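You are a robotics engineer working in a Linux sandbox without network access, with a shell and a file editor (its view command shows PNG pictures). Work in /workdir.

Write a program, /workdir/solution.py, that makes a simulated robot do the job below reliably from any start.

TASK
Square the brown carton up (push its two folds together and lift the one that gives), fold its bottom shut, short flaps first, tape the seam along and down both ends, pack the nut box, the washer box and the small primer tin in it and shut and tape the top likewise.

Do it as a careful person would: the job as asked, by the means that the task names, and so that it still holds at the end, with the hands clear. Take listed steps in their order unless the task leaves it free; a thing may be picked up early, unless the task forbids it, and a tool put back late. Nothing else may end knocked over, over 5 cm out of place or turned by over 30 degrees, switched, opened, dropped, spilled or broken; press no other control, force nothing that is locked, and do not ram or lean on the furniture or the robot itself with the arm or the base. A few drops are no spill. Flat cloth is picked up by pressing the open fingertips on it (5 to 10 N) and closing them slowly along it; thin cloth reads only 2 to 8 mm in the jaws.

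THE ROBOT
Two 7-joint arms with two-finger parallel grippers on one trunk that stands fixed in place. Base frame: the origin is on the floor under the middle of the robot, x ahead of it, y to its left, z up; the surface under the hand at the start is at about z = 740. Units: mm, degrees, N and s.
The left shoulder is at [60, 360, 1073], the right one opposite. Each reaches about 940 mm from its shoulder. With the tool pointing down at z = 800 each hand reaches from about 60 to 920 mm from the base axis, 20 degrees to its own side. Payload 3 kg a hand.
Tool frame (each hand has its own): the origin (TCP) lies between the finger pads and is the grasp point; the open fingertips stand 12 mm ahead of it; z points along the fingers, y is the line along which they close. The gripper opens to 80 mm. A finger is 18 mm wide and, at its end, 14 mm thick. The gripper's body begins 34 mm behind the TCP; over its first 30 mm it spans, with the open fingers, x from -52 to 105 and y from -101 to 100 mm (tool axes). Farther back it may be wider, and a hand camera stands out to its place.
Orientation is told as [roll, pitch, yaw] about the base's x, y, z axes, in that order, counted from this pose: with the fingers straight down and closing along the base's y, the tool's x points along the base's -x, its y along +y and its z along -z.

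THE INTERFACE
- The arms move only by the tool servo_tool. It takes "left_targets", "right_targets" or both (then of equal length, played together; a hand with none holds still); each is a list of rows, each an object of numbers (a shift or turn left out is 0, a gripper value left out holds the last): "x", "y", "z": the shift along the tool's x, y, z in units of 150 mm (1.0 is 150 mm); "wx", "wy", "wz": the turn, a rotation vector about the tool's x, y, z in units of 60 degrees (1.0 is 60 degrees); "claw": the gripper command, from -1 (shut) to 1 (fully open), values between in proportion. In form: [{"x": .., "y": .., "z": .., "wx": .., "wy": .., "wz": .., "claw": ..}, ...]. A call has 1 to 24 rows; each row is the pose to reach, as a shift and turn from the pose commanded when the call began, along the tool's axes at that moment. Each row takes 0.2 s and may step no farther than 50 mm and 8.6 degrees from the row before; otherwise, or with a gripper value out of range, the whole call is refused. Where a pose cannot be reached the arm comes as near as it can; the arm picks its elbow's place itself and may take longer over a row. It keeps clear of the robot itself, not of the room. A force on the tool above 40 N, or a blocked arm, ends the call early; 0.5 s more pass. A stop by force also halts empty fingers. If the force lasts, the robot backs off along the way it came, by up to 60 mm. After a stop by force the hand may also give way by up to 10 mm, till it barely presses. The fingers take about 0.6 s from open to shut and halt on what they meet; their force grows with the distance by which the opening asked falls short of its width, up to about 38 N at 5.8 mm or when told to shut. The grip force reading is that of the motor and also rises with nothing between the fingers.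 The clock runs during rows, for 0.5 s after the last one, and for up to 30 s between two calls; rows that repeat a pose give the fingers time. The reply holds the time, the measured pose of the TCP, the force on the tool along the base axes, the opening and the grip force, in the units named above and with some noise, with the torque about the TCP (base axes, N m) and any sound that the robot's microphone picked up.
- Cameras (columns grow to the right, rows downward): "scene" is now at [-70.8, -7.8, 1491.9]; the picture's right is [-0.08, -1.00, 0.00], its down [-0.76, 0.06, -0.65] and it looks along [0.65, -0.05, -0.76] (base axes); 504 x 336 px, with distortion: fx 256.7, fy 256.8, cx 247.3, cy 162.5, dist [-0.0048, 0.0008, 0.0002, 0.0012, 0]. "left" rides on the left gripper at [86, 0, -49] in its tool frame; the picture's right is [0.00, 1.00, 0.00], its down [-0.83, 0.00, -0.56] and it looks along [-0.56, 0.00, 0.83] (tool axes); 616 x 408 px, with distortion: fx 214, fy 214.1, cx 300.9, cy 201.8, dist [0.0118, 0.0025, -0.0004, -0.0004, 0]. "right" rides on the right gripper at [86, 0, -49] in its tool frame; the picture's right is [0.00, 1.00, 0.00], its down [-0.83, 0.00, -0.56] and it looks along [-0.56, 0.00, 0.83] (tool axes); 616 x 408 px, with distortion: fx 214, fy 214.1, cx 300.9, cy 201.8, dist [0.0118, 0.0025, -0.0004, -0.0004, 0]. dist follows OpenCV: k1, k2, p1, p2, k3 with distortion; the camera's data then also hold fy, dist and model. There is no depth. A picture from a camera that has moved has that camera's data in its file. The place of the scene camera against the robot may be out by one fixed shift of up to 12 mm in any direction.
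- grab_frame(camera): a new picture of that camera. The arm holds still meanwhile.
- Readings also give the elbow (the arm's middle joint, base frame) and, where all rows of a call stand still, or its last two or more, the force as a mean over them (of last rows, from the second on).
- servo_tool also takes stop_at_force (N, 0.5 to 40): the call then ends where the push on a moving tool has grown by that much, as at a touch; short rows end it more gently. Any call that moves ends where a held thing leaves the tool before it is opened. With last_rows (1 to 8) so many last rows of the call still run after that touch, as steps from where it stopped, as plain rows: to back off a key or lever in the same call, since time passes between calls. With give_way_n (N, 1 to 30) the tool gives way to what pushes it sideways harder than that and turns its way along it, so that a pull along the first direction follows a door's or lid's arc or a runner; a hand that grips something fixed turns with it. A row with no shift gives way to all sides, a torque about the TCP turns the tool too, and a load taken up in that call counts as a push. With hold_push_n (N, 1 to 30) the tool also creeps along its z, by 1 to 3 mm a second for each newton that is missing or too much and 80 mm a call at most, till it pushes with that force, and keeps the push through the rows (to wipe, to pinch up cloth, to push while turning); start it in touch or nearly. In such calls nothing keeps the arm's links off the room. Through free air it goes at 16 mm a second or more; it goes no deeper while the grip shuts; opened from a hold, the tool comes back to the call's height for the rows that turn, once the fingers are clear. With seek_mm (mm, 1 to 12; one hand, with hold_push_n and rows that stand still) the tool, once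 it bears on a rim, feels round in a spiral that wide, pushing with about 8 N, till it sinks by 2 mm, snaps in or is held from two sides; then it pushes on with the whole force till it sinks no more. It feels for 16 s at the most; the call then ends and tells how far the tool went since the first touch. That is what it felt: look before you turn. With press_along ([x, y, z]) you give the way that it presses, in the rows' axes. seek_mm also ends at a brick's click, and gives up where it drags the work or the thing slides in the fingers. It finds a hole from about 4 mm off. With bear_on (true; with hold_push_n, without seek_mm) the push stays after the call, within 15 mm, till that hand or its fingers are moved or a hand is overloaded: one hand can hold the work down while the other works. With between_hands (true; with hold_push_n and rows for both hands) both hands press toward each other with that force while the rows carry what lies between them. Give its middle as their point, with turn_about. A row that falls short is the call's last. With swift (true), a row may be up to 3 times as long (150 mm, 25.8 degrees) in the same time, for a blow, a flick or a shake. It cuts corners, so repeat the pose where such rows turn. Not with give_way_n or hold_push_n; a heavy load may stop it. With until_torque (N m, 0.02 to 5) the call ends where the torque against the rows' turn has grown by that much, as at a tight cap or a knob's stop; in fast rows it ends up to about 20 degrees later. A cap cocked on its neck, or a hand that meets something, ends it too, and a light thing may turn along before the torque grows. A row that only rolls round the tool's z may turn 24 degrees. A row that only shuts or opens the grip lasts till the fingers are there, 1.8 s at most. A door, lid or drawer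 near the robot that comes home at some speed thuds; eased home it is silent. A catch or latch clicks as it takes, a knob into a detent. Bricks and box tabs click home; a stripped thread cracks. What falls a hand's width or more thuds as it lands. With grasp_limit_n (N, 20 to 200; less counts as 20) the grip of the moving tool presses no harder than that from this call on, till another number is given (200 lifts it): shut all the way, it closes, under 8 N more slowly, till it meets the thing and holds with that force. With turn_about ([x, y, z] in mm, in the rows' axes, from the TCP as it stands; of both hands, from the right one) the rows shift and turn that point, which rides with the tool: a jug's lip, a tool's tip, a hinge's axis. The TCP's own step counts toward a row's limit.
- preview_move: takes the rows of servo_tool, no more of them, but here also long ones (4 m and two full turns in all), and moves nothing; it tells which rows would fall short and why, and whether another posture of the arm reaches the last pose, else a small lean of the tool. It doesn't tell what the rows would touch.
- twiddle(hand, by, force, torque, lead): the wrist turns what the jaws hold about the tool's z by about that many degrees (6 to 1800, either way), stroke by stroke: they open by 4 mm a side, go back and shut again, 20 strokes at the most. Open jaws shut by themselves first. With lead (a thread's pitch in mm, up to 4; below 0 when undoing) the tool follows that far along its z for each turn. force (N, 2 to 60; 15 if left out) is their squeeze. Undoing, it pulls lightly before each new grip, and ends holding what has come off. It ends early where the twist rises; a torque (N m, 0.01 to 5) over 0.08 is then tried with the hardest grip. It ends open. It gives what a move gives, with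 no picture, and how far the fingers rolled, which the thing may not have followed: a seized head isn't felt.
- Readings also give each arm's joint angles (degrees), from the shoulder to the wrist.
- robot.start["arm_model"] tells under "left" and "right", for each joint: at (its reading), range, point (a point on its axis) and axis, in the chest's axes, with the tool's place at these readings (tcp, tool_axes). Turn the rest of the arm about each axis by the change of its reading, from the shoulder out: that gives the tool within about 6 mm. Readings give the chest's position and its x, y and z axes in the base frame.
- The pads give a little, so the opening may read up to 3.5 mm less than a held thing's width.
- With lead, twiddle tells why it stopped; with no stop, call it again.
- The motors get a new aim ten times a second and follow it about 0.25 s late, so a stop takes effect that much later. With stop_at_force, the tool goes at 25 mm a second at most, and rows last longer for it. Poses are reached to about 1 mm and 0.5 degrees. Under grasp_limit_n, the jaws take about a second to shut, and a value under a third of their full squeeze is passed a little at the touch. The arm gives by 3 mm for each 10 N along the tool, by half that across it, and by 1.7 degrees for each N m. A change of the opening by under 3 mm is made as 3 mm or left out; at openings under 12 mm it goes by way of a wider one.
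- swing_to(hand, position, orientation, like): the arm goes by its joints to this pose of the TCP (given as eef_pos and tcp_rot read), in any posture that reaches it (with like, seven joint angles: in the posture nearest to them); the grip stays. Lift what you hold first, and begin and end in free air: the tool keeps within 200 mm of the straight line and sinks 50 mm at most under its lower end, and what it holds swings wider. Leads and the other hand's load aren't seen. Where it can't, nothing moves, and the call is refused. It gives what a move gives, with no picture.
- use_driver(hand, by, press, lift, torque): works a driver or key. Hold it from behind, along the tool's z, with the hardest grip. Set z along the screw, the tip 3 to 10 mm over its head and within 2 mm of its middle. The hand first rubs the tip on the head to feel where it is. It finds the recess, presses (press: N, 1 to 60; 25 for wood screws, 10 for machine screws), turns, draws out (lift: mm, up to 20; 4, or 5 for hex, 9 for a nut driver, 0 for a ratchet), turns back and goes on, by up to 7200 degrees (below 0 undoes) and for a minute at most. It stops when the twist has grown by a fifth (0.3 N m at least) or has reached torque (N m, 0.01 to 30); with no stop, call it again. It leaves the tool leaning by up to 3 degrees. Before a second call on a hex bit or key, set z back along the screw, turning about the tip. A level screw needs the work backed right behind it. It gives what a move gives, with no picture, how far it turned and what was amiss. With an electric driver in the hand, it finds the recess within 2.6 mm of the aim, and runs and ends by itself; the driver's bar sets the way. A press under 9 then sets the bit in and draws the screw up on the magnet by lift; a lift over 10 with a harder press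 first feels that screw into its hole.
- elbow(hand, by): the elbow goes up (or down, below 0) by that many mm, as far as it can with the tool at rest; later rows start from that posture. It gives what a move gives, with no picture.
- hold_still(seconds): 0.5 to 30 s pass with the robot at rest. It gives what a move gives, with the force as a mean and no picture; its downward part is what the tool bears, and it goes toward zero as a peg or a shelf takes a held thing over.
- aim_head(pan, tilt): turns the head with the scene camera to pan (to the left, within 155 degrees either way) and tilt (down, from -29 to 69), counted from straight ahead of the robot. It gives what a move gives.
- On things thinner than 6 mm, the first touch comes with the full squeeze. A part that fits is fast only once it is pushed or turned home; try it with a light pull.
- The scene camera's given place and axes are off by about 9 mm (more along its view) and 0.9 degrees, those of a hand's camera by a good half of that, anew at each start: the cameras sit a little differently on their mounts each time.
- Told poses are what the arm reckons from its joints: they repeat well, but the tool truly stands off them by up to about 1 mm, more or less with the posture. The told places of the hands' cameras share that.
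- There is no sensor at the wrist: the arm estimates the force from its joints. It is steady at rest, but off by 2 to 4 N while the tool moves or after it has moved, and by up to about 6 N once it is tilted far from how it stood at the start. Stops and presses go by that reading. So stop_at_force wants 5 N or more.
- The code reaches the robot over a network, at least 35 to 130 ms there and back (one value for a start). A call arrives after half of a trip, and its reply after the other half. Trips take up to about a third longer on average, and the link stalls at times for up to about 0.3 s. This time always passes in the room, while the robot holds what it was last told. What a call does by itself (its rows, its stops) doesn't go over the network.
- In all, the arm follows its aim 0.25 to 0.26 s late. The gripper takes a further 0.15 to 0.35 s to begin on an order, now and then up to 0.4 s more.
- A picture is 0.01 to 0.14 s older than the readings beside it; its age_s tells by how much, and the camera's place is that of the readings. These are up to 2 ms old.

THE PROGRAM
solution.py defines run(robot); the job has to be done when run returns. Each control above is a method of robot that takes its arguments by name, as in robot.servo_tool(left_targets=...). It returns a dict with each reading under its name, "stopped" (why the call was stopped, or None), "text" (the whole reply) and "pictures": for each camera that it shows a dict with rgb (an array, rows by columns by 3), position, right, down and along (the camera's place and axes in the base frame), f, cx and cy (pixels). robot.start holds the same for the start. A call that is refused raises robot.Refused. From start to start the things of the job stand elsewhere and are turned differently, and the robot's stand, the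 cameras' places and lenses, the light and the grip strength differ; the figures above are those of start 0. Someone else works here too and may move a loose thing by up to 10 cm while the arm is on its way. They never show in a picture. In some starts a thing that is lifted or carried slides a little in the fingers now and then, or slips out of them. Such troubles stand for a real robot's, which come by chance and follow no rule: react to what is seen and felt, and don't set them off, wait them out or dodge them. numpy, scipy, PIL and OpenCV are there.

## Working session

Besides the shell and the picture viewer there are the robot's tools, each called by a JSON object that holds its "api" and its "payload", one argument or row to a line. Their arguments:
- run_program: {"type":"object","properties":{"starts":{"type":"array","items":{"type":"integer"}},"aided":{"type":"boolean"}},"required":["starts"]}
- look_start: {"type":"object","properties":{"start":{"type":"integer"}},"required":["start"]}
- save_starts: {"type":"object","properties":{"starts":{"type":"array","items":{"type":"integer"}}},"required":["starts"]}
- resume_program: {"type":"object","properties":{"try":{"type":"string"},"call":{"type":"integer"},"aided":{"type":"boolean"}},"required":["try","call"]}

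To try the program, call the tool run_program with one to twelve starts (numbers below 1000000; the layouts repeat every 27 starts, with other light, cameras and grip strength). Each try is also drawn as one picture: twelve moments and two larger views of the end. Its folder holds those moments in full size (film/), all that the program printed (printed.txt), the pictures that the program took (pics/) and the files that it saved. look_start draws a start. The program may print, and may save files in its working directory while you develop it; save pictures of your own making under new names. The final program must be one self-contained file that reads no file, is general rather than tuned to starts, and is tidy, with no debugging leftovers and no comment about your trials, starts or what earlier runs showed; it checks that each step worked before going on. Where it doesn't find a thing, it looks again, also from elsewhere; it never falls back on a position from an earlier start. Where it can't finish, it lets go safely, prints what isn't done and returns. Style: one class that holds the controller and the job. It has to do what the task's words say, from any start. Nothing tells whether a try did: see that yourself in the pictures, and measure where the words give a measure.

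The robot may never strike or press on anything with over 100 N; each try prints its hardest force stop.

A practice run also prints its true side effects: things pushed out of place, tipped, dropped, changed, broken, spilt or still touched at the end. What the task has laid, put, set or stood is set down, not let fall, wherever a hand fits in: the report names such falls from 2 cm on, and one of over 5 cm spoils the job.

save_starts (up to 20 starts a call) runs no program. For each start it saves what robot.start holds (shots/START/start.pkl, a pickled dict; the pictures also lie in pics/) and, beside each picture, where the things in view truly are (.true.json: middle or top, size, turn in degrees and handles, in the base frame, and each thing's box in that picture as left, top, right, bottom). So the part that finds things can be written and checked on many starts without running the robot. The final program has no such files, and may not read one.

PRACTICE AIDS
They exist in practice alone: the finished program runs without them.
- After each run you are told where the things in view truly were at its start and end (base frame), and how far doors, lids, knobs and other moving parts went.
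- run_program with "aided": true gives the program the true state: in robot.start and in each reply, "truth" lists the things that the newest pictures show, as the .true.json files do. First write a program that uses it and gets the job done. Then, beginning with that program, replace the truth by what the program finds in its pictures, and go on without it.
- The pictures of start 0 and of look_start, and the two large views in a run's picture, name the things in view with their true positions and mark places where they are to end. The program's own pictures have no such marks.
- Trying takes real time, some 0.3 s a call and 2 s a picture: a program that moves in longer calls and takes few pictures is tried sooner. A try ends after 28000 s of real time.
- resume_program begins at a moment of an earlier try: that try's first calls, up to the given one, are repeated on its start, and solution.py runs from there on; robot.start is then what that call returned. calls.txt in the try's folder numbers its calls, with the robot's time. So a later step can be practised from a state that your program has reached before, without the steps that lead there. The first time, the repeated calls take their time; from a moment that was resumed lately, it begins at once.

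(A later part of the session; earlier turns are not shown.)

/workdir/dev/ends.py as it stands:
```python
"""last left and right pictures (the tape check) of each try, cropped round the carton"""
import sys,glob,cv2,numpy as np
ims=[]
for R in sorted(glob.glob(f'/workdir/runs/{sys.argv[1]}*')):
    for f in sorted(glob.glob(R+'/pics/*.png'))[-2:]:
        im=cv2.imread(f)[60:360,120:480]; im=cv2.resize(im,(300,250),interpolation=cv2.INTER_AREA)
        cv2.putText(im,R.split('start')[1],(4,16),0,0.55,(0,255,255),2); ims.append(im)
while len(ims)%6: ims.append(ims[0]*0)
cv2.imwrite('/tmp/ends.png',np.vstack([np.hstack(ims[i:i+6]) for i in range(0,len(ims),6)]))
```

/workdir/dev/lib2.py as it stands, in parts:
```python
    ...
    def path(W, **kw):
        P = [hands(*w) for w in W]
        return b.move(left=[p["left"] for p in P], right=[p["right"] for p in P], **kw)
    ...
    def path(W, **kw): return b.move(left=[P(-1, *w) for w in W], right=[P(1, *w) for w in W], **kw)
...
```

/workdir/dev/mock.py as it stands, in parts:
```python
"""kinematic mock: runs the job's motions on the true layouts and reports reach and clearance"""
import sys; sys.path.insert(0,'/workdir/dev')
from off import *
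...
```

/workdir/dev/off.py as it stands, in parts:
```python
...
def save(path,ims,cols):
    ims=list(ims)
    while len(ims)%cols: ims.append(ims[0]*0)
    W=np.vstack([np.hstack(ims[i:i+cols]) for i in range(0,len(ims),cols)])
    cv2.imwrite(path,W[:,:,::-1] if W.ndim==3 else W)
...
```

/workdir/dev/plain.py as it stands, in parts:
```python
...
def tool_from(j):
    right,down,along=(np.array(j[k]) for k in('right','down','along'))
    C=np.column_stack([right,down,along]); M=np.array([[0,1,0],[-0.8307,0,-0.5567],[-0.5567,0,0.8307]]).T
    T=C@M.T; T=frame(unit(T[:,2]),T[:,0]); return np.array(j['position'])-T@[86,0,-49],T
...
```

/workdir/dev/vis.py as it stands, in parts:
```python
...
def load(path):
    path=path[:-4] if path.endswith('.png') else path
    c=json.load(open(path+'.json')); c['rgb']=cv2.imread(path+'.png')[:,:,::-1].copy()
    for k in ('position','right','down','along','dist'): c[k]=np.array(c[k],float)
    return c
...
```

View /tmp/ends.png

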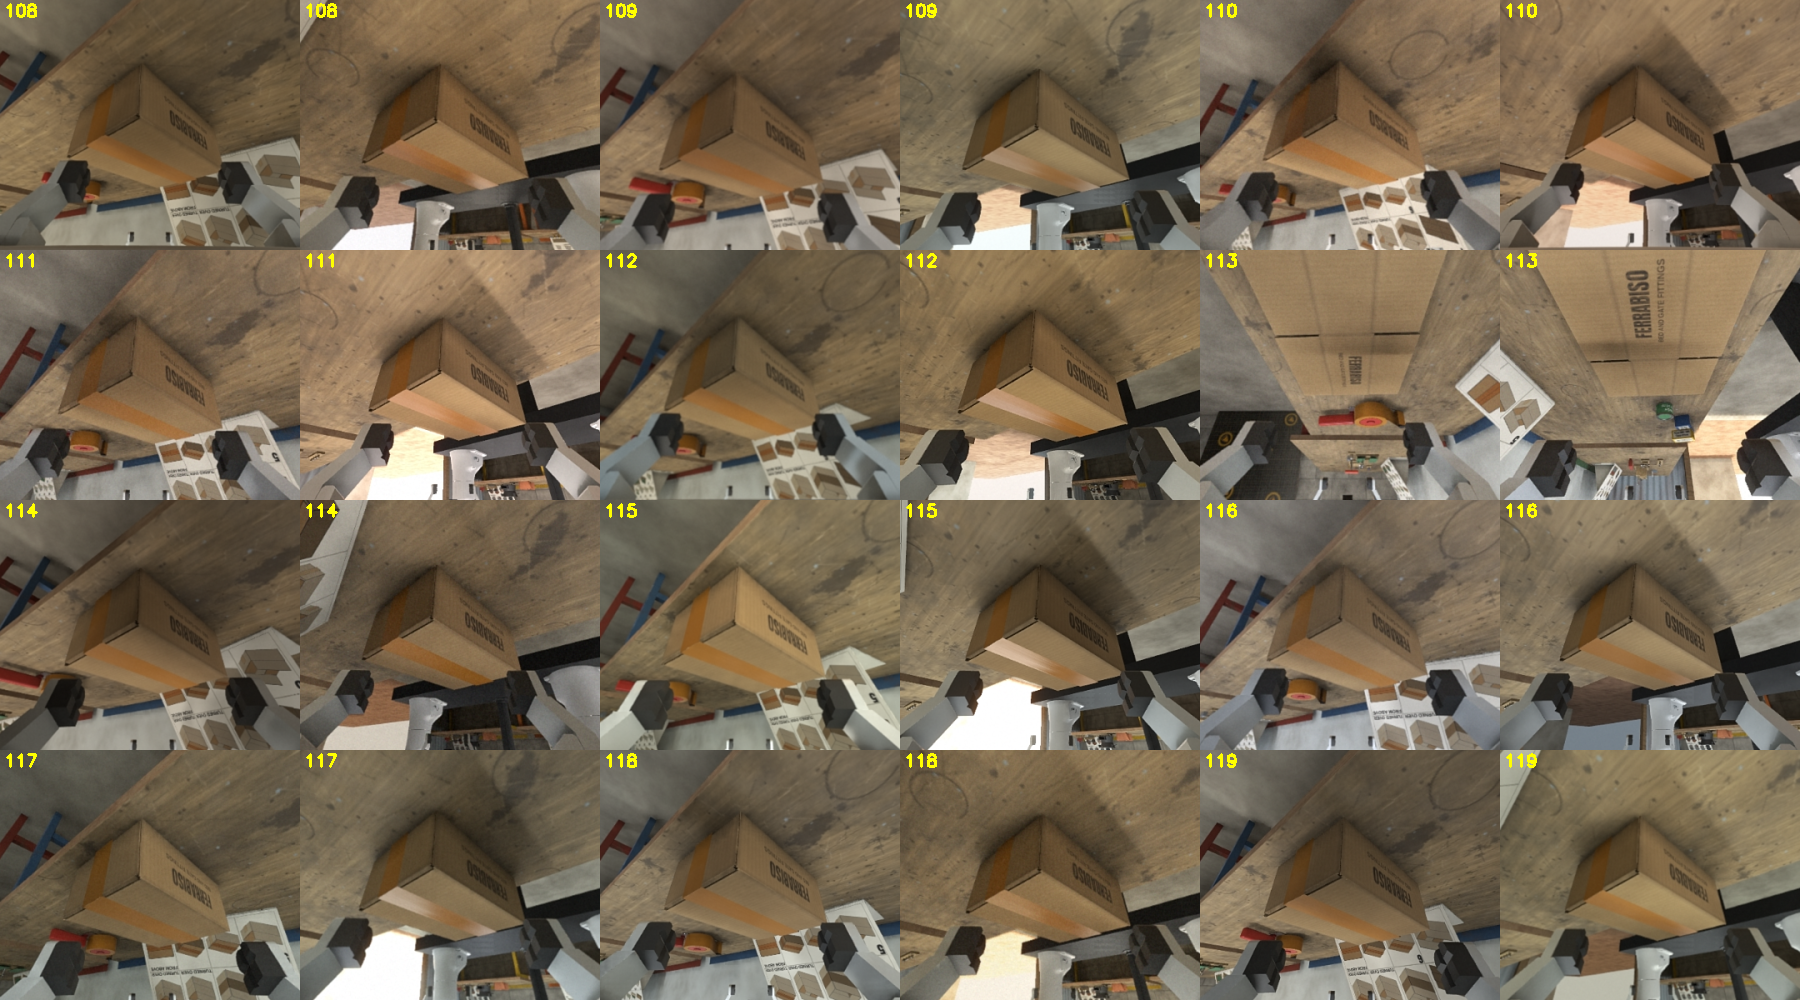

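{"api": "run_program", "payload": {
  "starts": [113,137,139,146,122,134,120,121,123,124,125,126],
  "aided": false
}}

```text
start 113: the program ran to its end; ended at 802 s after 360 calls; force stops 0; side effects: none; picture: runs/083_start113/film.png
truly, at the start (base frame, mm): brown carton middle [681.0, -208.0, 742.0], turned -88.0 degrees; nut box middle [550.0, 85.0, 759.0], turned -82.0 degrees; brown carton inside top [636.0, -210.0, 828.0], turned -88.0 degrees; washer box middle [743.0, 21.0, 756.0], turned 110.0 degrees; small primer tin middle [648.0, -12.0, 760.0], turned -136.0 degrees; brown carton back bottom flap middle [593.0, -382.0, 752.0], turned to 0.0 degrees (shut 90.0, open 0.0); brown carton front bottom flap middle [587.0, -212.0, 742.0], turned to 0.0 degrees (shut 90.0, open 0.0); brown carton left bottom flap middle [589.0, -177.0, 749.0], turned to 0.0 degrees (shut 90.0, open 0.0); brown carton back wall middle [687.0, -378.0, 752.0], turned to 178.0 degrees (shut 90.0, open 0.0); brown carton left wall middle [679.0, -173.0, 749.0], turned to 2.0 degrees (shut 90.0, open 0.0); brown carton back top flap middle [781.0, -374.0, 752.0], turned to 0.0 degrees (shut 90.0, open 0.0); brown carton front top flap middle [774.0, -205.0, 742.0], turned to 0.0 degrees (shut 90.0, open 0.0); brown carton left top flap middle [769.0, -170.0, 749.0], turned to 0.0 degrees (shut 90.0, open 0.0)
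truly, at the end (base frame, mm): brown carton middle [634.0, -236.0, 792.0], turned 178.0 degrees; red tape gun middle [722.0, -626.0, 769.0], turned 10.0 degrees; brown carton front top flap middle [636.0, -193.0, 843.0], turned to 90.2 degrees (shut 90.0, open 0.0); brown carton right top flap middle [559.0, -146.0, 839.0], turned to 90.0 degrees (shut 90.0, open 0.0)
truly, parts that move: brown carton back bottom flap turns from 90 (shut) to 0 (open) degrees: 0 at the start, 0 to 90.3 on the way, 90 at the end; brown carton front bottom flap turns from 90 (shut) to 0 (open) degrees: 0 at the start, -0.1 to 90.3 on the way, 90 at the end; brown carton left bottom flap turns from 90 (shut) to 0 (open) degrees: 0 at the start, 0 to 121.2 on the way, 89.7 at the end; brown carton back wall turns from 90 (shut) to 0 (open) degrees: 178 at the start, 48 to 178 on the way, 90.2 at the end; brown carton left wall turns from 90 (shut) to 0 (open) degrees: 2 at the start, 2 to 132 on the way, 89.8 at the end; brown carton back top flap turns from 90 (shut) to 0 (open) degrees: 0 at the start, -0.2 to 90.3 on the way, 90.3 at the end; brown carton front top flap turns from 90 (shut) to 0 (open) degrees: 0 at the start, -0.5 to 90.3 on the way, 90.2 at the end; brown carton left top flap turns from 90 (shut) to 0 (open) degrees: 0 at the start, 0 to 120.1 on the way, 90 at the end
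Trying to bring the small primer tin within reach: the small primer tin slipped out of the fingers.
All done.

start 137: the program ran to its end; ended at 793 s after 349 calls; force stops 0; side effects: none; picture: runs/083_start137/film.png
truly, at the start (base frame, mm): brown carton middle [690.0, -265.0, 742.0], turned -90.0 degrees; nut box middle [582.0, 5.0, 759.0], turned 82.0 degrees; brown carton inside top [645.0, -265.0, 828.0], turned -90.0 degrees; washer box middle [792.0, 94.0, 756.0], turned 147.0 degrees; small primer tin middle [742.0, 3.0, 760.0], turned -155.0 degrees; brown carton back bottom flap middle [596.0, -435.0, 752.0], turned to 0.0 degrees (shut 90.0, open 0.0); brown carton front bottom flap middle [596.0, -265.0, 742.0], turned to 0.0 degrees (shut 90.0, open 0.0); brown carton left bottom flap middle [600.0, -230.0, 749.0], turned to 0.0 degrees (shut 90.0, open 0.0); brown carton back wall middle [690.0, -435.0, 752.0], turned to 178.0 degrees (shut 90.0, open 0.0); brown carton left wall middle [690.0, -230.0, 749.0], turned to 2.0 degrees (shut 90.0, open 0.0); brown carton back top flap middle [784.0, -435.0, 752.0], turned to 0.0 degrees (shut 90.0, open 0.0)
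truly, at the end (base frame, mm): brown carton middle [630.0, -237.0, 792.0], turned 177.0 degrees; brown carton front top flap middle [632.0, -194.0, 843.0], turned to 90.2 degrees (shut 90.0, open 0.0); brown carton right top flap middle [556.0, -146.0, 839.0], turned to 90.0 degrees (shut 90.0, open 0.0); red tape gun middle [727.0, -725.0, 769.0], turned 9.0 degrees
truly, parts that move: brown carton back bottom flap turns from 90 (shut) to 0 (open) degrees: 0 at the start, -0.1 to 90.3 on the way, 90 at the end; brown carton front bottom flap turns from 90 (shut) to 0 (open) degrees: 0 at the start, -0.1 to 90.3 on the way, 90 at the end; brown carton left bottom flap turns from 90 (shut) to 0 (open) degrees: 0 at the start, 0 to 118.6 on the way, 89.7 at the end; brown carton back wall turns from 90 (shut) to 0 (open) degrees: 178 at the start, 47.6 to 178 on the way, 90.1 at the end; brown carton left wall turns from 90 (shut) to 0 (open) degrees: 2 at the start, 2 to 132.4 on the way, 89.9 at the end; brown carton back top flap turns from 90 (shut) to 0 (open) degrees: 0 at the start, -0.1 to 90.3 on the way, 90.3 at the end; brown carton right bottom flap turns from 90 (shut) to 0 (open) degrees: -0 at the start, -0 to 119.5 on the way, 89.9 at the end; brown carton right wall turns from 90 (shut) to 0 (open) degrees: 2 at the start, 2 to 92.1 on the way, 89.9 at the end
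Trying to pack the nut box: the nut box is not in the fingers.
All done.

start 139: the program ran to its end; ended at 793 s after 342 calls; force stops 0; side effects: none; picture: runs/083_start139/film.png
truly, at the start (base frame, mm): brown carton middle [683.0, -238.0, 742.0], turned -110.0 degrees; nut box middle [674.0, 161.0, 759.0], turned 58.0 degrees; brown carton inside top [641.0, -223.0, 828.0], turned -110.0 degrees; washer box middle [746.0, -24.0, 756.0], turned 54.0 degrees; small primer tin middle [598.0, 10.0, 760.0], turned 60.0 degrees; brown carton back bottom flap middle [537.0, -366.0, 752.0], turned to 0.0 degrees (shut 90.0, open 0.0); brown carton back wall middle [625.0, -398.0, 752.0], turned to 178.0 degrees (shut 90.0, open 0.0); brown carton front bottom flap middle [595.0, -206.0, 742.0], turned to 0.0 degrees (shut 90.0, open 0.0); brown carton back top flap middle [713.0, -430.0, 752.0], turned to 0.0 degrees (shut 90.0, open 0.0); brown carton left bottom flap middle [610.0, -175.0, 749.0], turned to 0.0 degrees (shut 90.0, open 0.0); brown carton left wall middle [695.0, -205.0, 749.0], turned to 2.0 degrees (shut 90.0, open 0.0); brown carton front top flap middle [771.0, -271.0, 742.0], turned to 0.0 degrees (shut 90.0, open 0.0); brown carton left top flap middle [779.0, -236.0, 749.0], turned to 0.0 degrees (shut 90.0, open 0.0)
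truly, at the end (base frame, mm): brown carton middle [637.0, -235.0, 792.0], turned 177.0 degrees; brown carton front top flap middle [639.0, -191.0, 843.0], turned to 90.2 degrees (shut 90.0, open 0.0); red tape gun middle [731.0, -697.0, 769.0], turned 14.0 degrees; brown carton right top flap middle [562.0, -144.0, 839.0], turned to 90.0 degrees (shut 90.0, open 0.0)
truly, parts that move: brown carton back bottom flap turns from 90 (shut) to 0 (open) degrees: 0 at the start, -0.1 to 90.3 on the way, 90 at the end; brown carton back wall turns from 90 (shut) to 0 (open) degrees: 178 at the start, 48.1 to 178 on the way, 90.2 at the end; brown carton front bottom flap turns from 90 (shut) to 0 (open) degrees: 0 at the start, -0.2 to 90.3 on the way, 90 at the end; brown carton back top flap turns from 90 (shut) to 0 (open) degrees: 0 at the start, -0.3 to 90.3 on the way, 90.3 at the end; brown carton left bottom flap turns from 90 (shut) to 0 (open) degrees: 0 at the start, 0 to 118.4 on the way, 89.7 at the end; brown carton left wall turns from 90 (shut) to 0 (open) degrees: 2 at the start, 2 to 131.9 on the way, 89.8 at the end; brown carton front top flap turns from 90 (shut) to 0 (open) degrees: 0 at the start, -0.2 to 90.3 on the way, 90.2 at the end; brown carton left top flap turns from 90 (shut) to 0 (open) degrees: 0 at the start, 0 to 119 on the way, 90 at the end
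All done.

start 146: the program ran to its end; ended at 752 s after 337 calls; force stops 0; side effects: none; picture: runs/083_start146/film.png
truly, at the start (base frame, mm): brown carton middle [609.0, -240.0, 742.0], turned -97.0 degrees; nut box middle [571.0, -27.0, 759.0], turned -24.0 degrees; brown carton inside top [565.0, -234.0, 828.0], turned -97.0 degrees; washer box middle [741.0, -31.0, 756.0], turned 112.0 degrees; small primer tin middle [654.0, 223.0, 760.0], turned -89.0 degrees; brown carton back bottom flap middle [495.0, -397.0, 752.0], turned to 0.0 degrees (shut 90.0, open 0.0); brown carton front bottom flap middle [516.0, -228.0, 742.0], turned to 0.0 degrees (shut 90.0, open 0.0); brown carton left bottom flap middle [524.0, -194.0, 749.0], turned to 0.0 degrees (shut 90.0, open 0.0); brown carton back wall middle [588.0, -408.0, 752.0], turned to 178.0 degrees (shut 90.0, open 0.0); brown carton left wall middle [613.0, -205.0, 749.0], turned to 2.0 degrees (shut 90.0, open 0.0); brown carton back top flap middle [681.0, -420.0, 752.0], turned to 0.0 degrees (shut 90.0, open 0.0); brown carton front top flap middle [702.0, -251.0, 742.0], turned to 0.0 degrees (shut 90.0, open 0.0); brown carton left top flap middle [702.0, -216.0, 749.0], turned to 0.0 degrees (shut 90.0, open 0.0)
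truly, at the end (base frame, mm): brown carton middle [609.0, -249.0, 792.0], turned -177.0 degrees; brown carton front top flap middle [607.0, -205.0, 843.0], turned to 90.2 degrees (shut 90.0, open 0.0); brown carton right top flap middle [526.0, -166.0, 839.0], turned to 90.0 degrees (shut 90.0, open 0.0); red tape gun middle [741.0, -639.0, 769.0], turned -16.0 degrees; brown carton right wall middle [483.0, -168.0, 792.0], turned to 89.8 degrees (shut 90.0, open 0.0)
truly, parts that move: brown carton back bottom flap turns from 90 (shut) to 0 (open) degrees: 0 at the start, -0.2 to 90.3 on the way, 90 at the end; brown carton front bottom flap turns from 90 (shut) to 0 (open) degrees: 0 at the start, -0.2 to 90.3 on the way, 90 at the end; brown carton left bottom flap turns from 90 (shut) to 0 (open) degrees: 0 at the start, 0 to 119 on the way, 89.7 at the end; brown carton back wall turns from 90 (shut) to 0 (open) degrees: 178 at the start, 48.4 to 178 on the way, 90.2 at the end; brown carton left wall turns from 90 (shut) to 0 (open) degrees: 2 at the start, 2 to 131.6 on the way, 89.8 at the end; brown carton back top flap turns from 90 (shut) to 0 (open) degrees: 0 at the start, -0.2 to 90.3 on the way, 90.2 at the end; brown carton front top flap turns from 90 (shut) to 0 (open) degrees: 0 at the start, -0.1 to 90.3 on the way, 90.2 at the end; brown carton left top flap turns from 90 (shut) to 0 (open) degrees: 0 at the start, 0 to 119.5 on the way, 90 at the end
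All done.

start 122: the program ran to its end; ended at 737 s after 334 calls; force stops 0; side effects: none; picture: runs/083_start122/film.png
truly, at the start (base frame, mm): brown carton middle [564.0, -328.0, 742.0], turned -89.0 degrees; nut box middle [592.0, -44.0, 759.0], turned -27.0 degrees; brown carton inside top [519.0, -329.0, 828.0], turned -89.0 degrees; washer box middle [752.0, -22.0, 756.0], turned 132.0 degrees; small primer tin middle [658.0, 90.0, 760.0], turned 85.0 degrees; brown carton front bottom flap middle [470.0, -330.0, 742.0], turned to 0.0 degrees (shut 90.0, open 0.0); brown carton back bottom flap middle [474.0, -500.0, 752.0], turned to 0.0 degrees (shut 90.0, open 0.0); brown carton left bottom flap middle [473.0, -295.0, 749.0], turned to 0.0 degrees (shut 90.0, open 0.0); brown carton back wall middle [568.0, -498.0, 752.0], turned to 178.0 degrees (shut 90.0, open 0.0); brown carton left wall middle [563.0, -293.0, 749.0], turned to 2.0 degrees (shut 90.0, open 0.0); brown carton left top flap middle [653.0, -291.0, 749.0], turned to 0.0 degrees (shut 90.0, open 0.0)
truly, at the end (base frame, mm): brown carton middle [574.0, -278.0, 792.0], turned -174.0 degrees; brown carton front top flap middle [570.0, -236.0, 843.0], turned to 90.2 degrees (shut 90.0, open 0.0); brown carton right top flap middle [487.0, -201.0, 839.0], turned to 90.0 degrees (shut 90.0, open 0.0); brown carton right wall middle [444.0, -205.0, 792.0], turned to 89.8 degrees (shut 90.0, open 0.0); brown carton back top flap middle [560.0, -149.0, 843.0], turned to 90.3 degrees (shut 90.0, open 0.0)
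truly, parts that move: brown carton front bottom flap turns from 90 (shut) to 0 (open) degrees: 0 at the start, -0.3 to 90.2 on the way, 90 at the end; brown carton back bottom flap turns from 90 (shut) to 0 (open) degrees: 0 at the start, -0.3 to 90.2 on the way, 90 at the end; brown carton left bottom flap turns from 90 (shut) to 0 (open) degrees: 0 at the start, 0 to 117.8 on the way, 89.7 at the end; brown carton back wall turns from 90 (shut) to 0 (open) degrees: 178 at the start, 48.4 to 178 on the way, 90.2 at the end; brown carton left wall turns from 90 (shut) to 0 (open) degrees: 2 at the start, 2 to 131.6 on the way, 89.8 at the end; brown carton left top flap turns from 90 (shut) to 0 (open) degrees: 0 at the start, 0 to 121.4 on the way, 90 at the end; brown carton back top flap turns from 90 (shut) to 0 (open) degrees: 0 at the start, 0 to 90.3 on the way, 90.3 at the end; brown carton front top flap turns from 90 (shut) to 0 (open) degrees: 0 at the start, -0.2 to 90.3 on the way, 90.2 at the end
All done.

start 134: the program ran to its end; ended at 775 s after 348 calls; force stops 0; side effects: none; picture: runs/083_start134/film.png
truly, at the start (base frame, mm): brown carton middle [624.0, -239.0, 742.0], turned -108.0 degrees; nut box middle [594.0, 92.0, 759.0], turned 67.0 degrees; brown carton inside top [581.0, -225.0, 828.0], turned -108.0 degrees; washer box middle [849.0, -66.0, 756.0], turned 1.0 degrees; small primer tin middle [648.0, -56.0, 760.0], turned 69.0 degrees; brown carton back bottom flap middle [482.0, -371.0, 752.0], turned to 0.0 degrees (shut 90.0, open 0.0); brown carton back wall middle [571.0, -401.0, 752.0], turned to 178.0 degrees (shut 90.0, open 0.0); brown carton front bottom flap middle [535.0, -210.0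, 742.0], turned to 0.0 degrees (shut 90.0, open 0.0); brown carton left bottom flap middle [549.0, -178.0, 749.0], turned to 0.0 degrees (shut 90.0, open 0.0); brown carton back top flap middle [660.0, -430.0, 752.0], turned to 0.0 degrees (shut 90.0, open 0.0); brown carton left wall middle [635.0, -206.0, 749.0], turned to 2.0 degrees (shut 90.0, open 0.0); brown carton front top flap middle [713.0, -269.0, 742.0], turned to 0.0 degrees (shut 90.0, open 0.0); brown carton left top flap middle [720.0, -234.0, 749.0], turned to 0.0 degrees (shut 90.0, open 0.0)
truly, at the end (base frame, mm): brown carton middle [617.0, -239.0, 792.0], turned -179.0 degrees; red tape gun middle [640.0, -683.0, 769.0], turned 2.0 degrees; brown carton front top flap middle [617.0, -196.0, 843.0], turned to 90.2 degrees (shut 90.0, open 0.0); brown carton right top flap middle [537.0, -153.0, 839.0], turned to 89.9 degrees (shut 90.0, open 0.0); brown carton right wall middle [494.0, -154.0, 792.0], turned to 89.9 degrees (shut 90.0, open 0.0)
truly, parts that move: brown carton back bottom flap turns from 90 (shut) to 0 (open) degrees: 0 at the start, -0.3 to 90.2 on the way, 90 at the end; brown carton back wall turns from 90 (shut) to 0 (open) degrees: 178 at the start, 47.9 to 178 on the way, 90.1 at the end; brown carton front bottom flap turns from 90 (shut) to 0 (open) degrees: 0 at the start, -0.3 to 90.2 on the way, 90 at the end; brown carton left bottom flap turns from 90 (shut) to 0 (open) degrees: 0 at the start, 0 to 117.8 on the way, 89.7 at the end; brown carton back top flap turns from 90 (shut) to 0 (open) degrees: 0 at the start, -0.3 to 90.2 on the way, 90.2 at the end; brown carton left wall turns from 90 (shut) to 0 (open) degrees: 2 at the start, 2 to 132.1 on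 the way, 89.9 at the end; brown carton front top flap turns from 90 (shut) to 0 (open) degrees: 0 at the start, 0 to 90.2 on the way, 90.2 at the end; brown carton left top flap turns from 90 (shut) to 0 (open) degrees: 0 at the start, 0 to 119.9 on the way, 89.9 at the end
All done.

start 120: the program ran to its end; ended at 757 s after 331 calls; force stops 0; side effects: none; picture: runs/083_start120/film.png
truly, at the start (base frame, mm): brown carton middle [681.0, -214.0, 742.0], turned -137.0 degrees; nut box middle [540.0, 126.0, 759.0], turned -112.0 degrees; brown carton inside top [651.0, -181.0, 828.0], turned -137.0 degrees; washer box middle [722.0, 37.0, 756.0], turned -117.0 degrees; small primer tin middle [614.0, 237.0, 760.0], turned 70.0 degrees; brown carton back wall middle [557.0, -329.0, 752.0], turned to 178.0 degrees (shut 90.0, open 0.0); brown carton back top flap middle [621.0, -398.0, 752.0], turned to 0.0 degrees (shut 90.0, open 0.0); brown carton back bottom flap middle [493.0, -260.0, 752.0], turned to 0.0 degrees (shut 90.0, open 0.0); brown carton front top flap middle [745.0, -282.0, 742.0], turned to 0.0 degrees (shut 90.0, open 0.0); brown carton left bottom flap middle [646.0, -124.0, 749.0], turned to 0.0 degrees (shut 90.0, open 0.0); brown carton left top flap middle [768.0, -256.0, 749.0], turned to 0.0 degrees (shut 90.0, open 0.0); brown carton left wall middle [707.0, -190.0, 749.0], turned to 2.0 degrees (shut 90.0, open 0.0); brown carton front bottom flap middle [617.0, -145.0, 742.0], turned to 0.0 degrees (shut 90.0, open 0.0); red tape gun middle [674.0, -627.0, 769.0], turned -7.0 degrees; carton leaflet middle [967.0, -318.0, 873.0], turned -87.0 degrees
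truly, at the end (base frame, mm): brown carton middle [603.0, -249.0, 792.0], turned -177.0 degrees; red tape gun middle [673.0, -627.0, 769.0], turned -8.0 degrees; brown carton front top flap middle [601.0, -206.0, 843.0], turned to 90.2 degrees (shut 90.0, open 0.0); brown carton right top flap middle [520.0, -166.0, 839.0], turned to 90.0 degrees (shut 90.0, open 0.0); brown carton right wall middle [477.0, -169.0, 792.0], turned to 89.8 degrees (shut 90.0, open 0.0)
truly, parts that move: brown carton back wall turns from 90 (shut) to 0 (open) degrees: 178 at the start, 47.9 to 178 on the way, 90.2 at the end; brown carton back top flap turns from 90 (shut) to 0 (open) degrees: 0 at the start, 0 to 90.3 on the way, 90.3 at the end; brown carton back bottom flap turns from 90 (shut) to 0 (open) degrees: 0 at the start, -0.1 to 90.3 on the way, 90 at the end; brown carton front top flap turns from 90 (shut) to 0 (open) degrees: 0 at the start, -0.2 to 90.3 on the way, 90.2 at the end; brown carton left bottom flap turns from 90 (shut) to 0 (open) degrees: 0 at the start, 0 to 121.6 on the way, 89.7 at the end; brown carton left top flap turns from 90 (shut) to 0 (open) degrees: 0 at the start, 0 to 120.1 on the way, 90 at the end; brown carton left wall turns from 90 (shut) to 0 (open) degrees: 2 at the start, 2 to 132.1 on the way, 89.8 at the end; brown carton front bottom flap turns from 90 (shut) to 0 (open) degrees: 0 at the start, -0.1 to 90.3 on the way, 90 at the end
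All done.

start 121: the program ran to its end; ended at 768 s after 340 calls; force stops 0; side effects: none; picture: runs/083_start121/film.png
truly, at the start (base frame, mm): brown carton middle [512.0, -237.0, 742.0], turned -80.0 degrees; nut box middle [517.0, -6.0, 759.0], turned -157.0 degrees; brown carton inside top [469.0, -245.0, 828.0], turned -80.0 degrees; washer box middle [622.0, -15.0, 756.0], turned 79.0 degrees; small primer tin middle [668.0, 175.0, 760.0], turned -91.0 degrees; brown carton back wall middle [542.0, -404.0, 752.0], turned to 178.0 degrees (shut 90.0, open 0.0); brown carton back bottom flap middle [450.0, -420.0, 752.0], turned to 0.0 degrees (shut 90.0, open 0.0); brown carton back top flap middle [635.0, -388.0, 752.0], turned to 0.0 degrees (shut 90.0, open 0.0); brown carton left top flap middle [595.0, -186.0, 749.0], turned to 0.0 degrees (shut 90.0, open 0.0); brown carton front bottom flap middle [420.0, -253.0, 742.0], turned to 0.0 degrees (shut 90.0, open 0.0); brown carton left wall middle [506.0, -202.0, 749.0], turned to 2.0 degrees (shut 90.0, open 0.0); brown carton left bottom flap middle [418.0, -218.0, 749.0], turned to 0.0 degrees (shut 90.0, open 0.0); brown carton front top flap middle [605.0, -220.0, 742.0], turned to 0.0 degrees (shut 90.0, open 0.0)
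truly, at the end (base frame, mm): brown carton middle [580.0, -274.0, 792.0], turned -174.0 degrees; brown carton front top flap middle [575.0, -231.0, 843.0], turned to 90.2 degrees (shut 90.0, open 0.0); brown carton right top flap middle [492.0, -196.0, 839.0], turned to 90.0 degrees (shut 90.0, open 0.0); red tape gun middle [628.0, -717.0, 769.0], turned -3.0 degrees; brown carton right wall middle [449.0, -201.0, 792.0], turned to 89.8 degrees (shut 90.0, open 0.0); brown carton back top flap middle [565.0, -144.0, 843.0], turned to 90.3 degrees (shut 90.0, open 0.0)
truly, parts that move: brown carton back wall turns from 90 (shut) to 0 (open) degrees: 178 at the start, 47.8 to 178 on the way, 90.2 at the end; brown carton back bottom flap turns from 90 (shut) to 0 (open) degrees: 0 at the start, -0.1 to 90.3 on the way, 90 at the end; brown carton back top flap turns from 90 (shut) to 0 (open) degrees: 0 at the start, -0.4 to 90.3 on the way, 90.3 at the end; brown carton left top flap turns from 90 (shut) to 0 (open) degrees: 0 at the start, 0 to 119.7 on the way, 90 at the end; brown carton front bottom flap turns from 90 (shut) to 0 (open) degrees: 0 at the start, -0.2 to 90.3 on the way, 90 at the end; brown carton left wall turns from 90 (shut) to 0 (open) degrees: 2 at the start, 2 to 132.2 on the way, 89.8 at the end; brown carton left bottom flap turns from 90 (shut) to 0 (open) degrees: 0 at the start, 0 to 121.3 on the way, 89.7 at the end; brown carton front top flap turns from 90 (shut) to 0 (open) degrees: 0 at the start, 0 to 90.3 on the way, 90.2 at the end
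All done.

start 123: the program ran to its end; ended at 700 s after 315 calls; force stops 0; side effects: none; picture: runs/083_start123/film.png
truly, at the start (base frame, mm): brown carton middle [702.0, -105.0, 742.0], turned -98.0 degrees; nut box middle [725.0, 195.0, 759.0], turned -94.0 degrees; brown carton inside top [657.0, -99.0, 828.0], turned -98.0 degrees; washer box middle [659.0, 93.0, 756.0], turned -172.0 degrees; small primer tin middle [575.0, 225.0, 760.0], turned 142.0 degrees; brown carton back bottom flap middle [586.0, -261.0, 752.0], turned to 0.0 degrees (shut 90.0, open 0.0); brown carton back wall middle [679.0, -273.0, 752.0], turned to 178.0 degrees (shut 90.0, open 0.0); brown carton front bottom flap middle [609.0, -92.0, 742.0], turned to 0.0 degrees (shut 90.0, open 0.0); brown carton left bottom flap middle [617.0, -58.0, 749.0], turned to 0.0 degrees (shut 90.0, open 0.0); brown carton left wall middle [706.0, -70.0, 749.0], turned to 2.0 degrees (shut 90.0, open 0.0); brown carton back top flap middle [772.0, -286.0, 752.0], turned to 0.0 degrees (shut 90.0, open 0.0)
truly, at the end (base frame, mm): brown carton middle [640.0, -233.0, 792.0], turned 178.0 degrees; red tape gun middle [715.0, -549.0, 769.0], turned 15.0 degrees; brown carton front top flap middle [641.0, -190.0, 843.0], turned to 90.2 degrees (shut 90.0, open 0.0); brown carton right top flap middle [564.0, -144.0, 839.0], turned to 89.9 degrees (shut 90.0, open 0.0)
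truly, parts that move: brown carton back bottom flap turns from 90 (shut) to 0 (open) degrees: 0 at the start, -0.1 to 90.3 on the way, 90 at the end; brown carton back wall turns from 90 (shut) to 0 (open) degrees: 178 at the start, 47.8 to 178 on the way, 90.3 at the end; brown carton front bottom flap turns from 90 (shut) to 0 (open) degrees: 0 at the start, -0.1 to 90.3 on the way, 90 at the end; brown carton left bottom flap turns from 90 (shut) to 0 (open) degrees: 0 at the start, 0 to 119.2 on the way, 89.7 at the end; brown carton left wall turns from 90 (shut) to 0 (open) degrees: 2 at the start, 2 to 132.2 on the way, 89.7 at the end; brown carton back top flap turns from 90 (shut) to 0 (open) degrees: 0 at the start, 0 to 90 on the way, 90 at the end; brown carton right bottom flap turns from 90 (shut) to 0 (open) degrees: -0 at the start, -0 to 119.9 on the way, 89.8 at the end; brown carton right wall turns from 90 (shut) to 0 (open) degrees: 2 at the start, 2 to 91.3 on the way, 89.7 at the end
All done.

start 124: the program ran to its end; ended at 743 s after 330 calls; force stops 0; side effects: none; picture: runs/083_start124/film.png
truly, at the start (base frame, mm): brown carton middle [587.0, -246.0, 742.0], turned -54.0 degrees; nut box middle [791.0, 7.0, 759.0], turned 116.0 degrees; brown carton inside top [551.0, -272.0, 828.0], turned -54.0 degrees; washer box middle [564.0, 2.0, 756.0], turned 125.0 degrees; small primer tin middle [580.0, 205.0, 760.0], turned 79.0 degrees; brown carton left bottom flap middle [493.0, -270.0, 749.0], turned to 0.0 degrees (shut 90.0, open 0.0); brown carton front bottom flap middle [511.0, -301.0, 742.0], turned to 0.0 degrees (shut 90.0, open 0.0); brown carton left wall middle [566.0, -217.0, 749.0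], turned to 2.0 degrees (shut 90.0, open 0.0); brown carton left top flap middle [639.0, -165.0, 749.0], turned to 0.0 degrees (shut 90.0, open 0.0); brown carton back bottom flap middle [610.0, -439.0, 752.0], turned to 0.0 degrees (shut 90.0, open 0.0); brown carton front top flap middle [663.0, -191.0, 742.0], turned to 0.0 degrees (shut 90.0, open 0.0); brown carton back wall middle [686.0, -384.0, 752.0], turned to 178.0 degrees (shut 90.0, open 0.0); brown carton back top flap middle [762.0, -329.0, 752.0], turned to 0.0 degrees (shut 90.0, open 0.0)
truly, at the end (base frame, mm): brown carton middle [617.0, -241.0, 792.0], turned -179.0 degrees; red tape gun middle [679.0, -658.0, 769.0], turned 25.0 degrees; brown carton front top flap middle [616.0, -198.0, 843.0], turned to 90.2 degrees (shut 90.0, open 0.0); brown carton right top flap middle [537.0, -155.0, 839.0], turned to 90.0 degrees (shut 90.0, open 0.0); brown carton right wall middle [494.0, -155.0, 792.0], turned to 89.9 degrees (shut 90.0, open 0.0)
truly, parts that move: brown carton left bottom flap turns from 90 (shut) to 0 (open) degrees: 0 at the start, 0 to 119.8 on the way, 89.7 at the end; brown carton front bottom flap turns from 90 (shut) to 0 (open) degrees: 0 at the start, -0.3 to 90.3 on the way, 90 at the end; brown carton left wall turns from 90 (shut) to 0 (open) degrees: 2 at the start, 2 to 131.5 on the way, 89.9 at the end; brown carton left top flap turns from 90 (shut) to 0 (open) degrees: 0 at the start, 0 to 121 on the way, 90 at the end; brown carton back bottom flap turns from 90 (shut) to 0 (open) degrees: 0 at the start, -0.3 to 90.3 on the way, 90 at the end; brown carton front top flap turns from 90 (shut) to 0 (open) degrees: 0 at the start, -0.1 to 90.3 on the way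, 90.2 at the end; brown carton back wall turns from 90 (shut) to 0 (open) degrees: 178 at the start, 48.5 to 178 on the way, 90.1 at the end; brown carton back top flap turns from 90 (shut) to 0 (open) degrees: 0 at the start, 0 to 90.3 on the way, 90.3 at the end
All done.

start 125: the program ran to its end; ended at 815 s after 366 calls; force stops 0; side effects: none; picture: runs/083_start125/film.png
truly, at the start (base frame, mm): brown carton middle [695.0, -223.0, 742.0], turned -71.0 degrees; nut box middle [660.0, -29.0, 759.0], turned 12.0 degrees; brown carton inside top [653.0, -237.0, 828.0], turned -71.0 degrees; washer box middle [635.0, 115.0, 756.0], turned -147.0 degrees; small primer tin middle [848.0, 74.0, 760.0], turned -175.0 degrees; brown carton front bottom flap middle [606.0, -253.0, 742.0], turned to 0.0 degrees (shut 90.0, open 0.0); brown carton left bottom flap middle [598.0, -218.0, 749.0], turned to 0.0 degrees (shut 90.0, open 0.0); brown carton back bottom flap middle [660.0, -414.0, 752.0], turned to 0.0 degrees (shut 90.0, open 0.0); brown carton left wall middle [684.0, -190.0, 749.0], turned to 2.0 degrees (shut 90.0, open 0.0); brown carton back wall middle [749.0, -384.0, 752.0], turned to 178.0 degrees (shut 90.0, open 0.0)
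truly, at the end (base frame, mm): brown carton middle [636.0, -235.0, 792.0], turned 178.0 degrees; brown carton front top flap middle [637.0, -192.0, 843.0], turned to 90.2 degrees (shut 90.0, open 0.0); brown carton right top flap middle [560.0, -146.0, 839.0], turned to 90.0 degrees (shut 90.0, open 0.0); red tape gun middle [779.0, -624.0, 769.0], turned -5.0 degrees
truly, parts that move: brown carton front bottom flap turns from 90 (shut) to 0 (open) degrees: 0 at the start, -0.3 to 90.3 on the way, 90 at the end; brown carton left bottom flap turns from 90 (shut) to 0 (open) degrees: 0 at the start, 0 to 120.6 on the way, 89.7 at the end; brown carton back bottom flap turns from 90 (shut) to 0 (open) degrees: 0 at the start, -0.4 to 90.2 on the way, 90 at the end; brown carton left wall turns from 90 (shut) to 0 (open) degrees: 2 at the start, 2 to 132.1 on the way, 89.9 at the end; brown carton back wall turns from 90 (shut) to 0 (open) degrees: 178 at the start, 47.9 to 178 on the way, 90.1 at the end; brown carton right bottom flap turns from 90 (shut) to 0 (open) degrees: -0 at the start, -0 to 117 on the way, 89.8 at the end; brown carton right wall turns from 90 (shut) to 0 (open) degrees: 2 at the start, 2 to 91.9 on the way, 89.9 at the end; brown carton back top flap turns from 90 (shut) to 0 (open) degrees: 0 at the start, 0 to 90.3 on the way, 90.3 at the end
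Trying to tape the top: the tape gun slipped out of the fingers.
All done.

start 126: the program ran to its end; ended at 789 s after 350 calls; force stops 0; side effects: none; picture: runs/083_start126/film.png
truly, at the start (base frame, mm): brown carton middle [723.0, -151.0, 742.0], turned -111.0 degrees; nut box middle [601.0, 41.0, 759.0], turned -149.0 degrees; brown carton inside top [681.0, -135.0, 828.0], turned -111.0 degrees; washer box middle [777.0, 64.0, 756.0], turned 98.0 degrees; small primer tin middle [552.0, 155.0, 760.0], turned 127.0 degrees; brown carton back bottom flap middle [574.0, -276.0, 752.0], turned to 0.0 degrees (shut 90.0, open 0.0); brown carton right bottom flap middle [565.0, -310.0, 745.0], turned to -0.0 degrees (shut 90.0, open 0.0); brown carton back wall middle [662.0, -310.0, 752.0], turned to 178.0 degrees (shut 90.0, open 0.0); brown carton front bottom flap middle [635.0, -117.0, 742.0], turned to 0.0 degrees (shut 90.0, open 0.0); brown carton left bottom flap middle [652.0, -86.0, 749.0], turned to 0.0 degrees (shut 90.0, open 0.0); brown carton back top flap middle [749.0, -344.0, 752.0], turned to 0.0 degrees (shut 90.0, open 0.0); brown carton left wall middle [736.0, -119.0, 749.0], turned to 2.0 degrees (shut 90.0, open 0.0); brown carton front top flap middle [810.0, -185.0, 742.0], turned to 0.0 degrees (shut 90.0, open 0.0); brown carton left top flap middle [820.0, -151.0, 749.0], turned to 0.0 degrees (shut 90.0, open 0.0)
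truly, at the end (base frame, mm): brown carton middle [615.0, -242.0, 792.0], turned 179.0 degrees; brown carton front top flap middle [616.0, -198.0, 843.0], turned to 90.2 degrees (shut 90.0, open 0.0); brown carton right top flap middle [537.0, -154.0, 839.0], turned to 90.0 degrees (shut 90.0, open 0.0); red tape gun middle [797.0, -587.0, 769.0], turned -10.0 degrees; brown carton right wall middle [494.0, -153.0, 792.0], turned to 89.7 degrees (shut 90.0, open 0.0)
truly, parts that move: brown carton back bottom flap turns from 90 (shut) to 0 (open) degrees: 0 at the start, -0.2 to 90.2 on the way, 90 at the end; brown carton right bottom flap turns from 90 (shut) to 0 (open) degrees: -0 at the start, -0 to 119.6 on the way, 89.7 at the end; brown carton back wall turns from 90 (shut) to 0 (open) degrees: 178 at the start, 47.9 to 178 on the way, 90.3 at the end; brown carton front bottom flap turns from 90 (shut) to 0 (open) degrees: 0 at the start, -0.3 to 90.2 on the way, 90 at the end; brown carton left bottom flap turns from 90 (shut) to 0 (open) degrees: 0 at the start, 0 to 119.3 on the way, 89.7 at the end; brown carton back top flap turns from 90 (shut) to 0 (open) degrees: 0 at the start, 0 to 90.3 on the way, 90.3 at the end; brown carton left wall turns from 90 (shut) to 0 (open) degrees: 2 at the start, 2 to 132.1 on the way, 89.7 at the end; brown carton front top flap turns from 90 (shut) to 0 (open) degrees: 0 at the start, -0.4 to 90.3 on the way, 90.2 at the end
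All done.
```

```bash
cd /workdir && python3 dev/ends.py 083 && cat > dev/inside.py <<'EOF'
"""the last picture taken into the open carton in each try"""
import sys; sys.path.insert(0,'/workdir/dev')
from plain import *
ims=[]
for R in sorted(glob.glob(f'/workdir/runs/{sys.argv[1]}*')):
    fs=[]
    for f in sorted(glob.glob(R+'/pics/*_left.json')):
        if 'true' in f: continue
        o,T=tool_from(json.load(open(f)))
        if abs(o[2]-970)<4 and T[2,2]<-0.99 and o[1]<0: fs.append(f)
    if not fs: continue
    im=cv2.imread(fs[-1][:-4]+'png')[60:330,130:490].copy(); cv2.putText(im,R.split('start')[1],(4,16),0,0.55,(0,255,255),2); ims.append(im[:,:,::-1])
save('/tmp/inside.png',ims,4)
EOF
python3 dev/inside.py 083; python3 - <<'EOF'
import sys; sys.path.insert(0,'/workdir/dev')
from plain import *
for f in sorted(glob.glob('/workdir/runs/083_start137/pics/*_left.json')):
    o,T=tool_from(json.load(open(f)))
    if 250<int(f.split('/')[-1][:3])<320: print(f.split('/')[-1],o.round())
EOF
```

```text
253_left.json [ 598. -129.  976.]
260_left.json [ 599. -128.  971.]
264_left.json [780. 102. 838.]
272_left.json [ 639. -118.  969.]
278_left.json [ 638. -119.  971.]
281_left.json [798. 218. 846.]
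290_left.json [ 597. -128.  978.]
296_left.json [ 599. -128.  971.]
305_left.json [ 618.   37. 1095.]
314_left.json [ 631.   10. 1082.]
```

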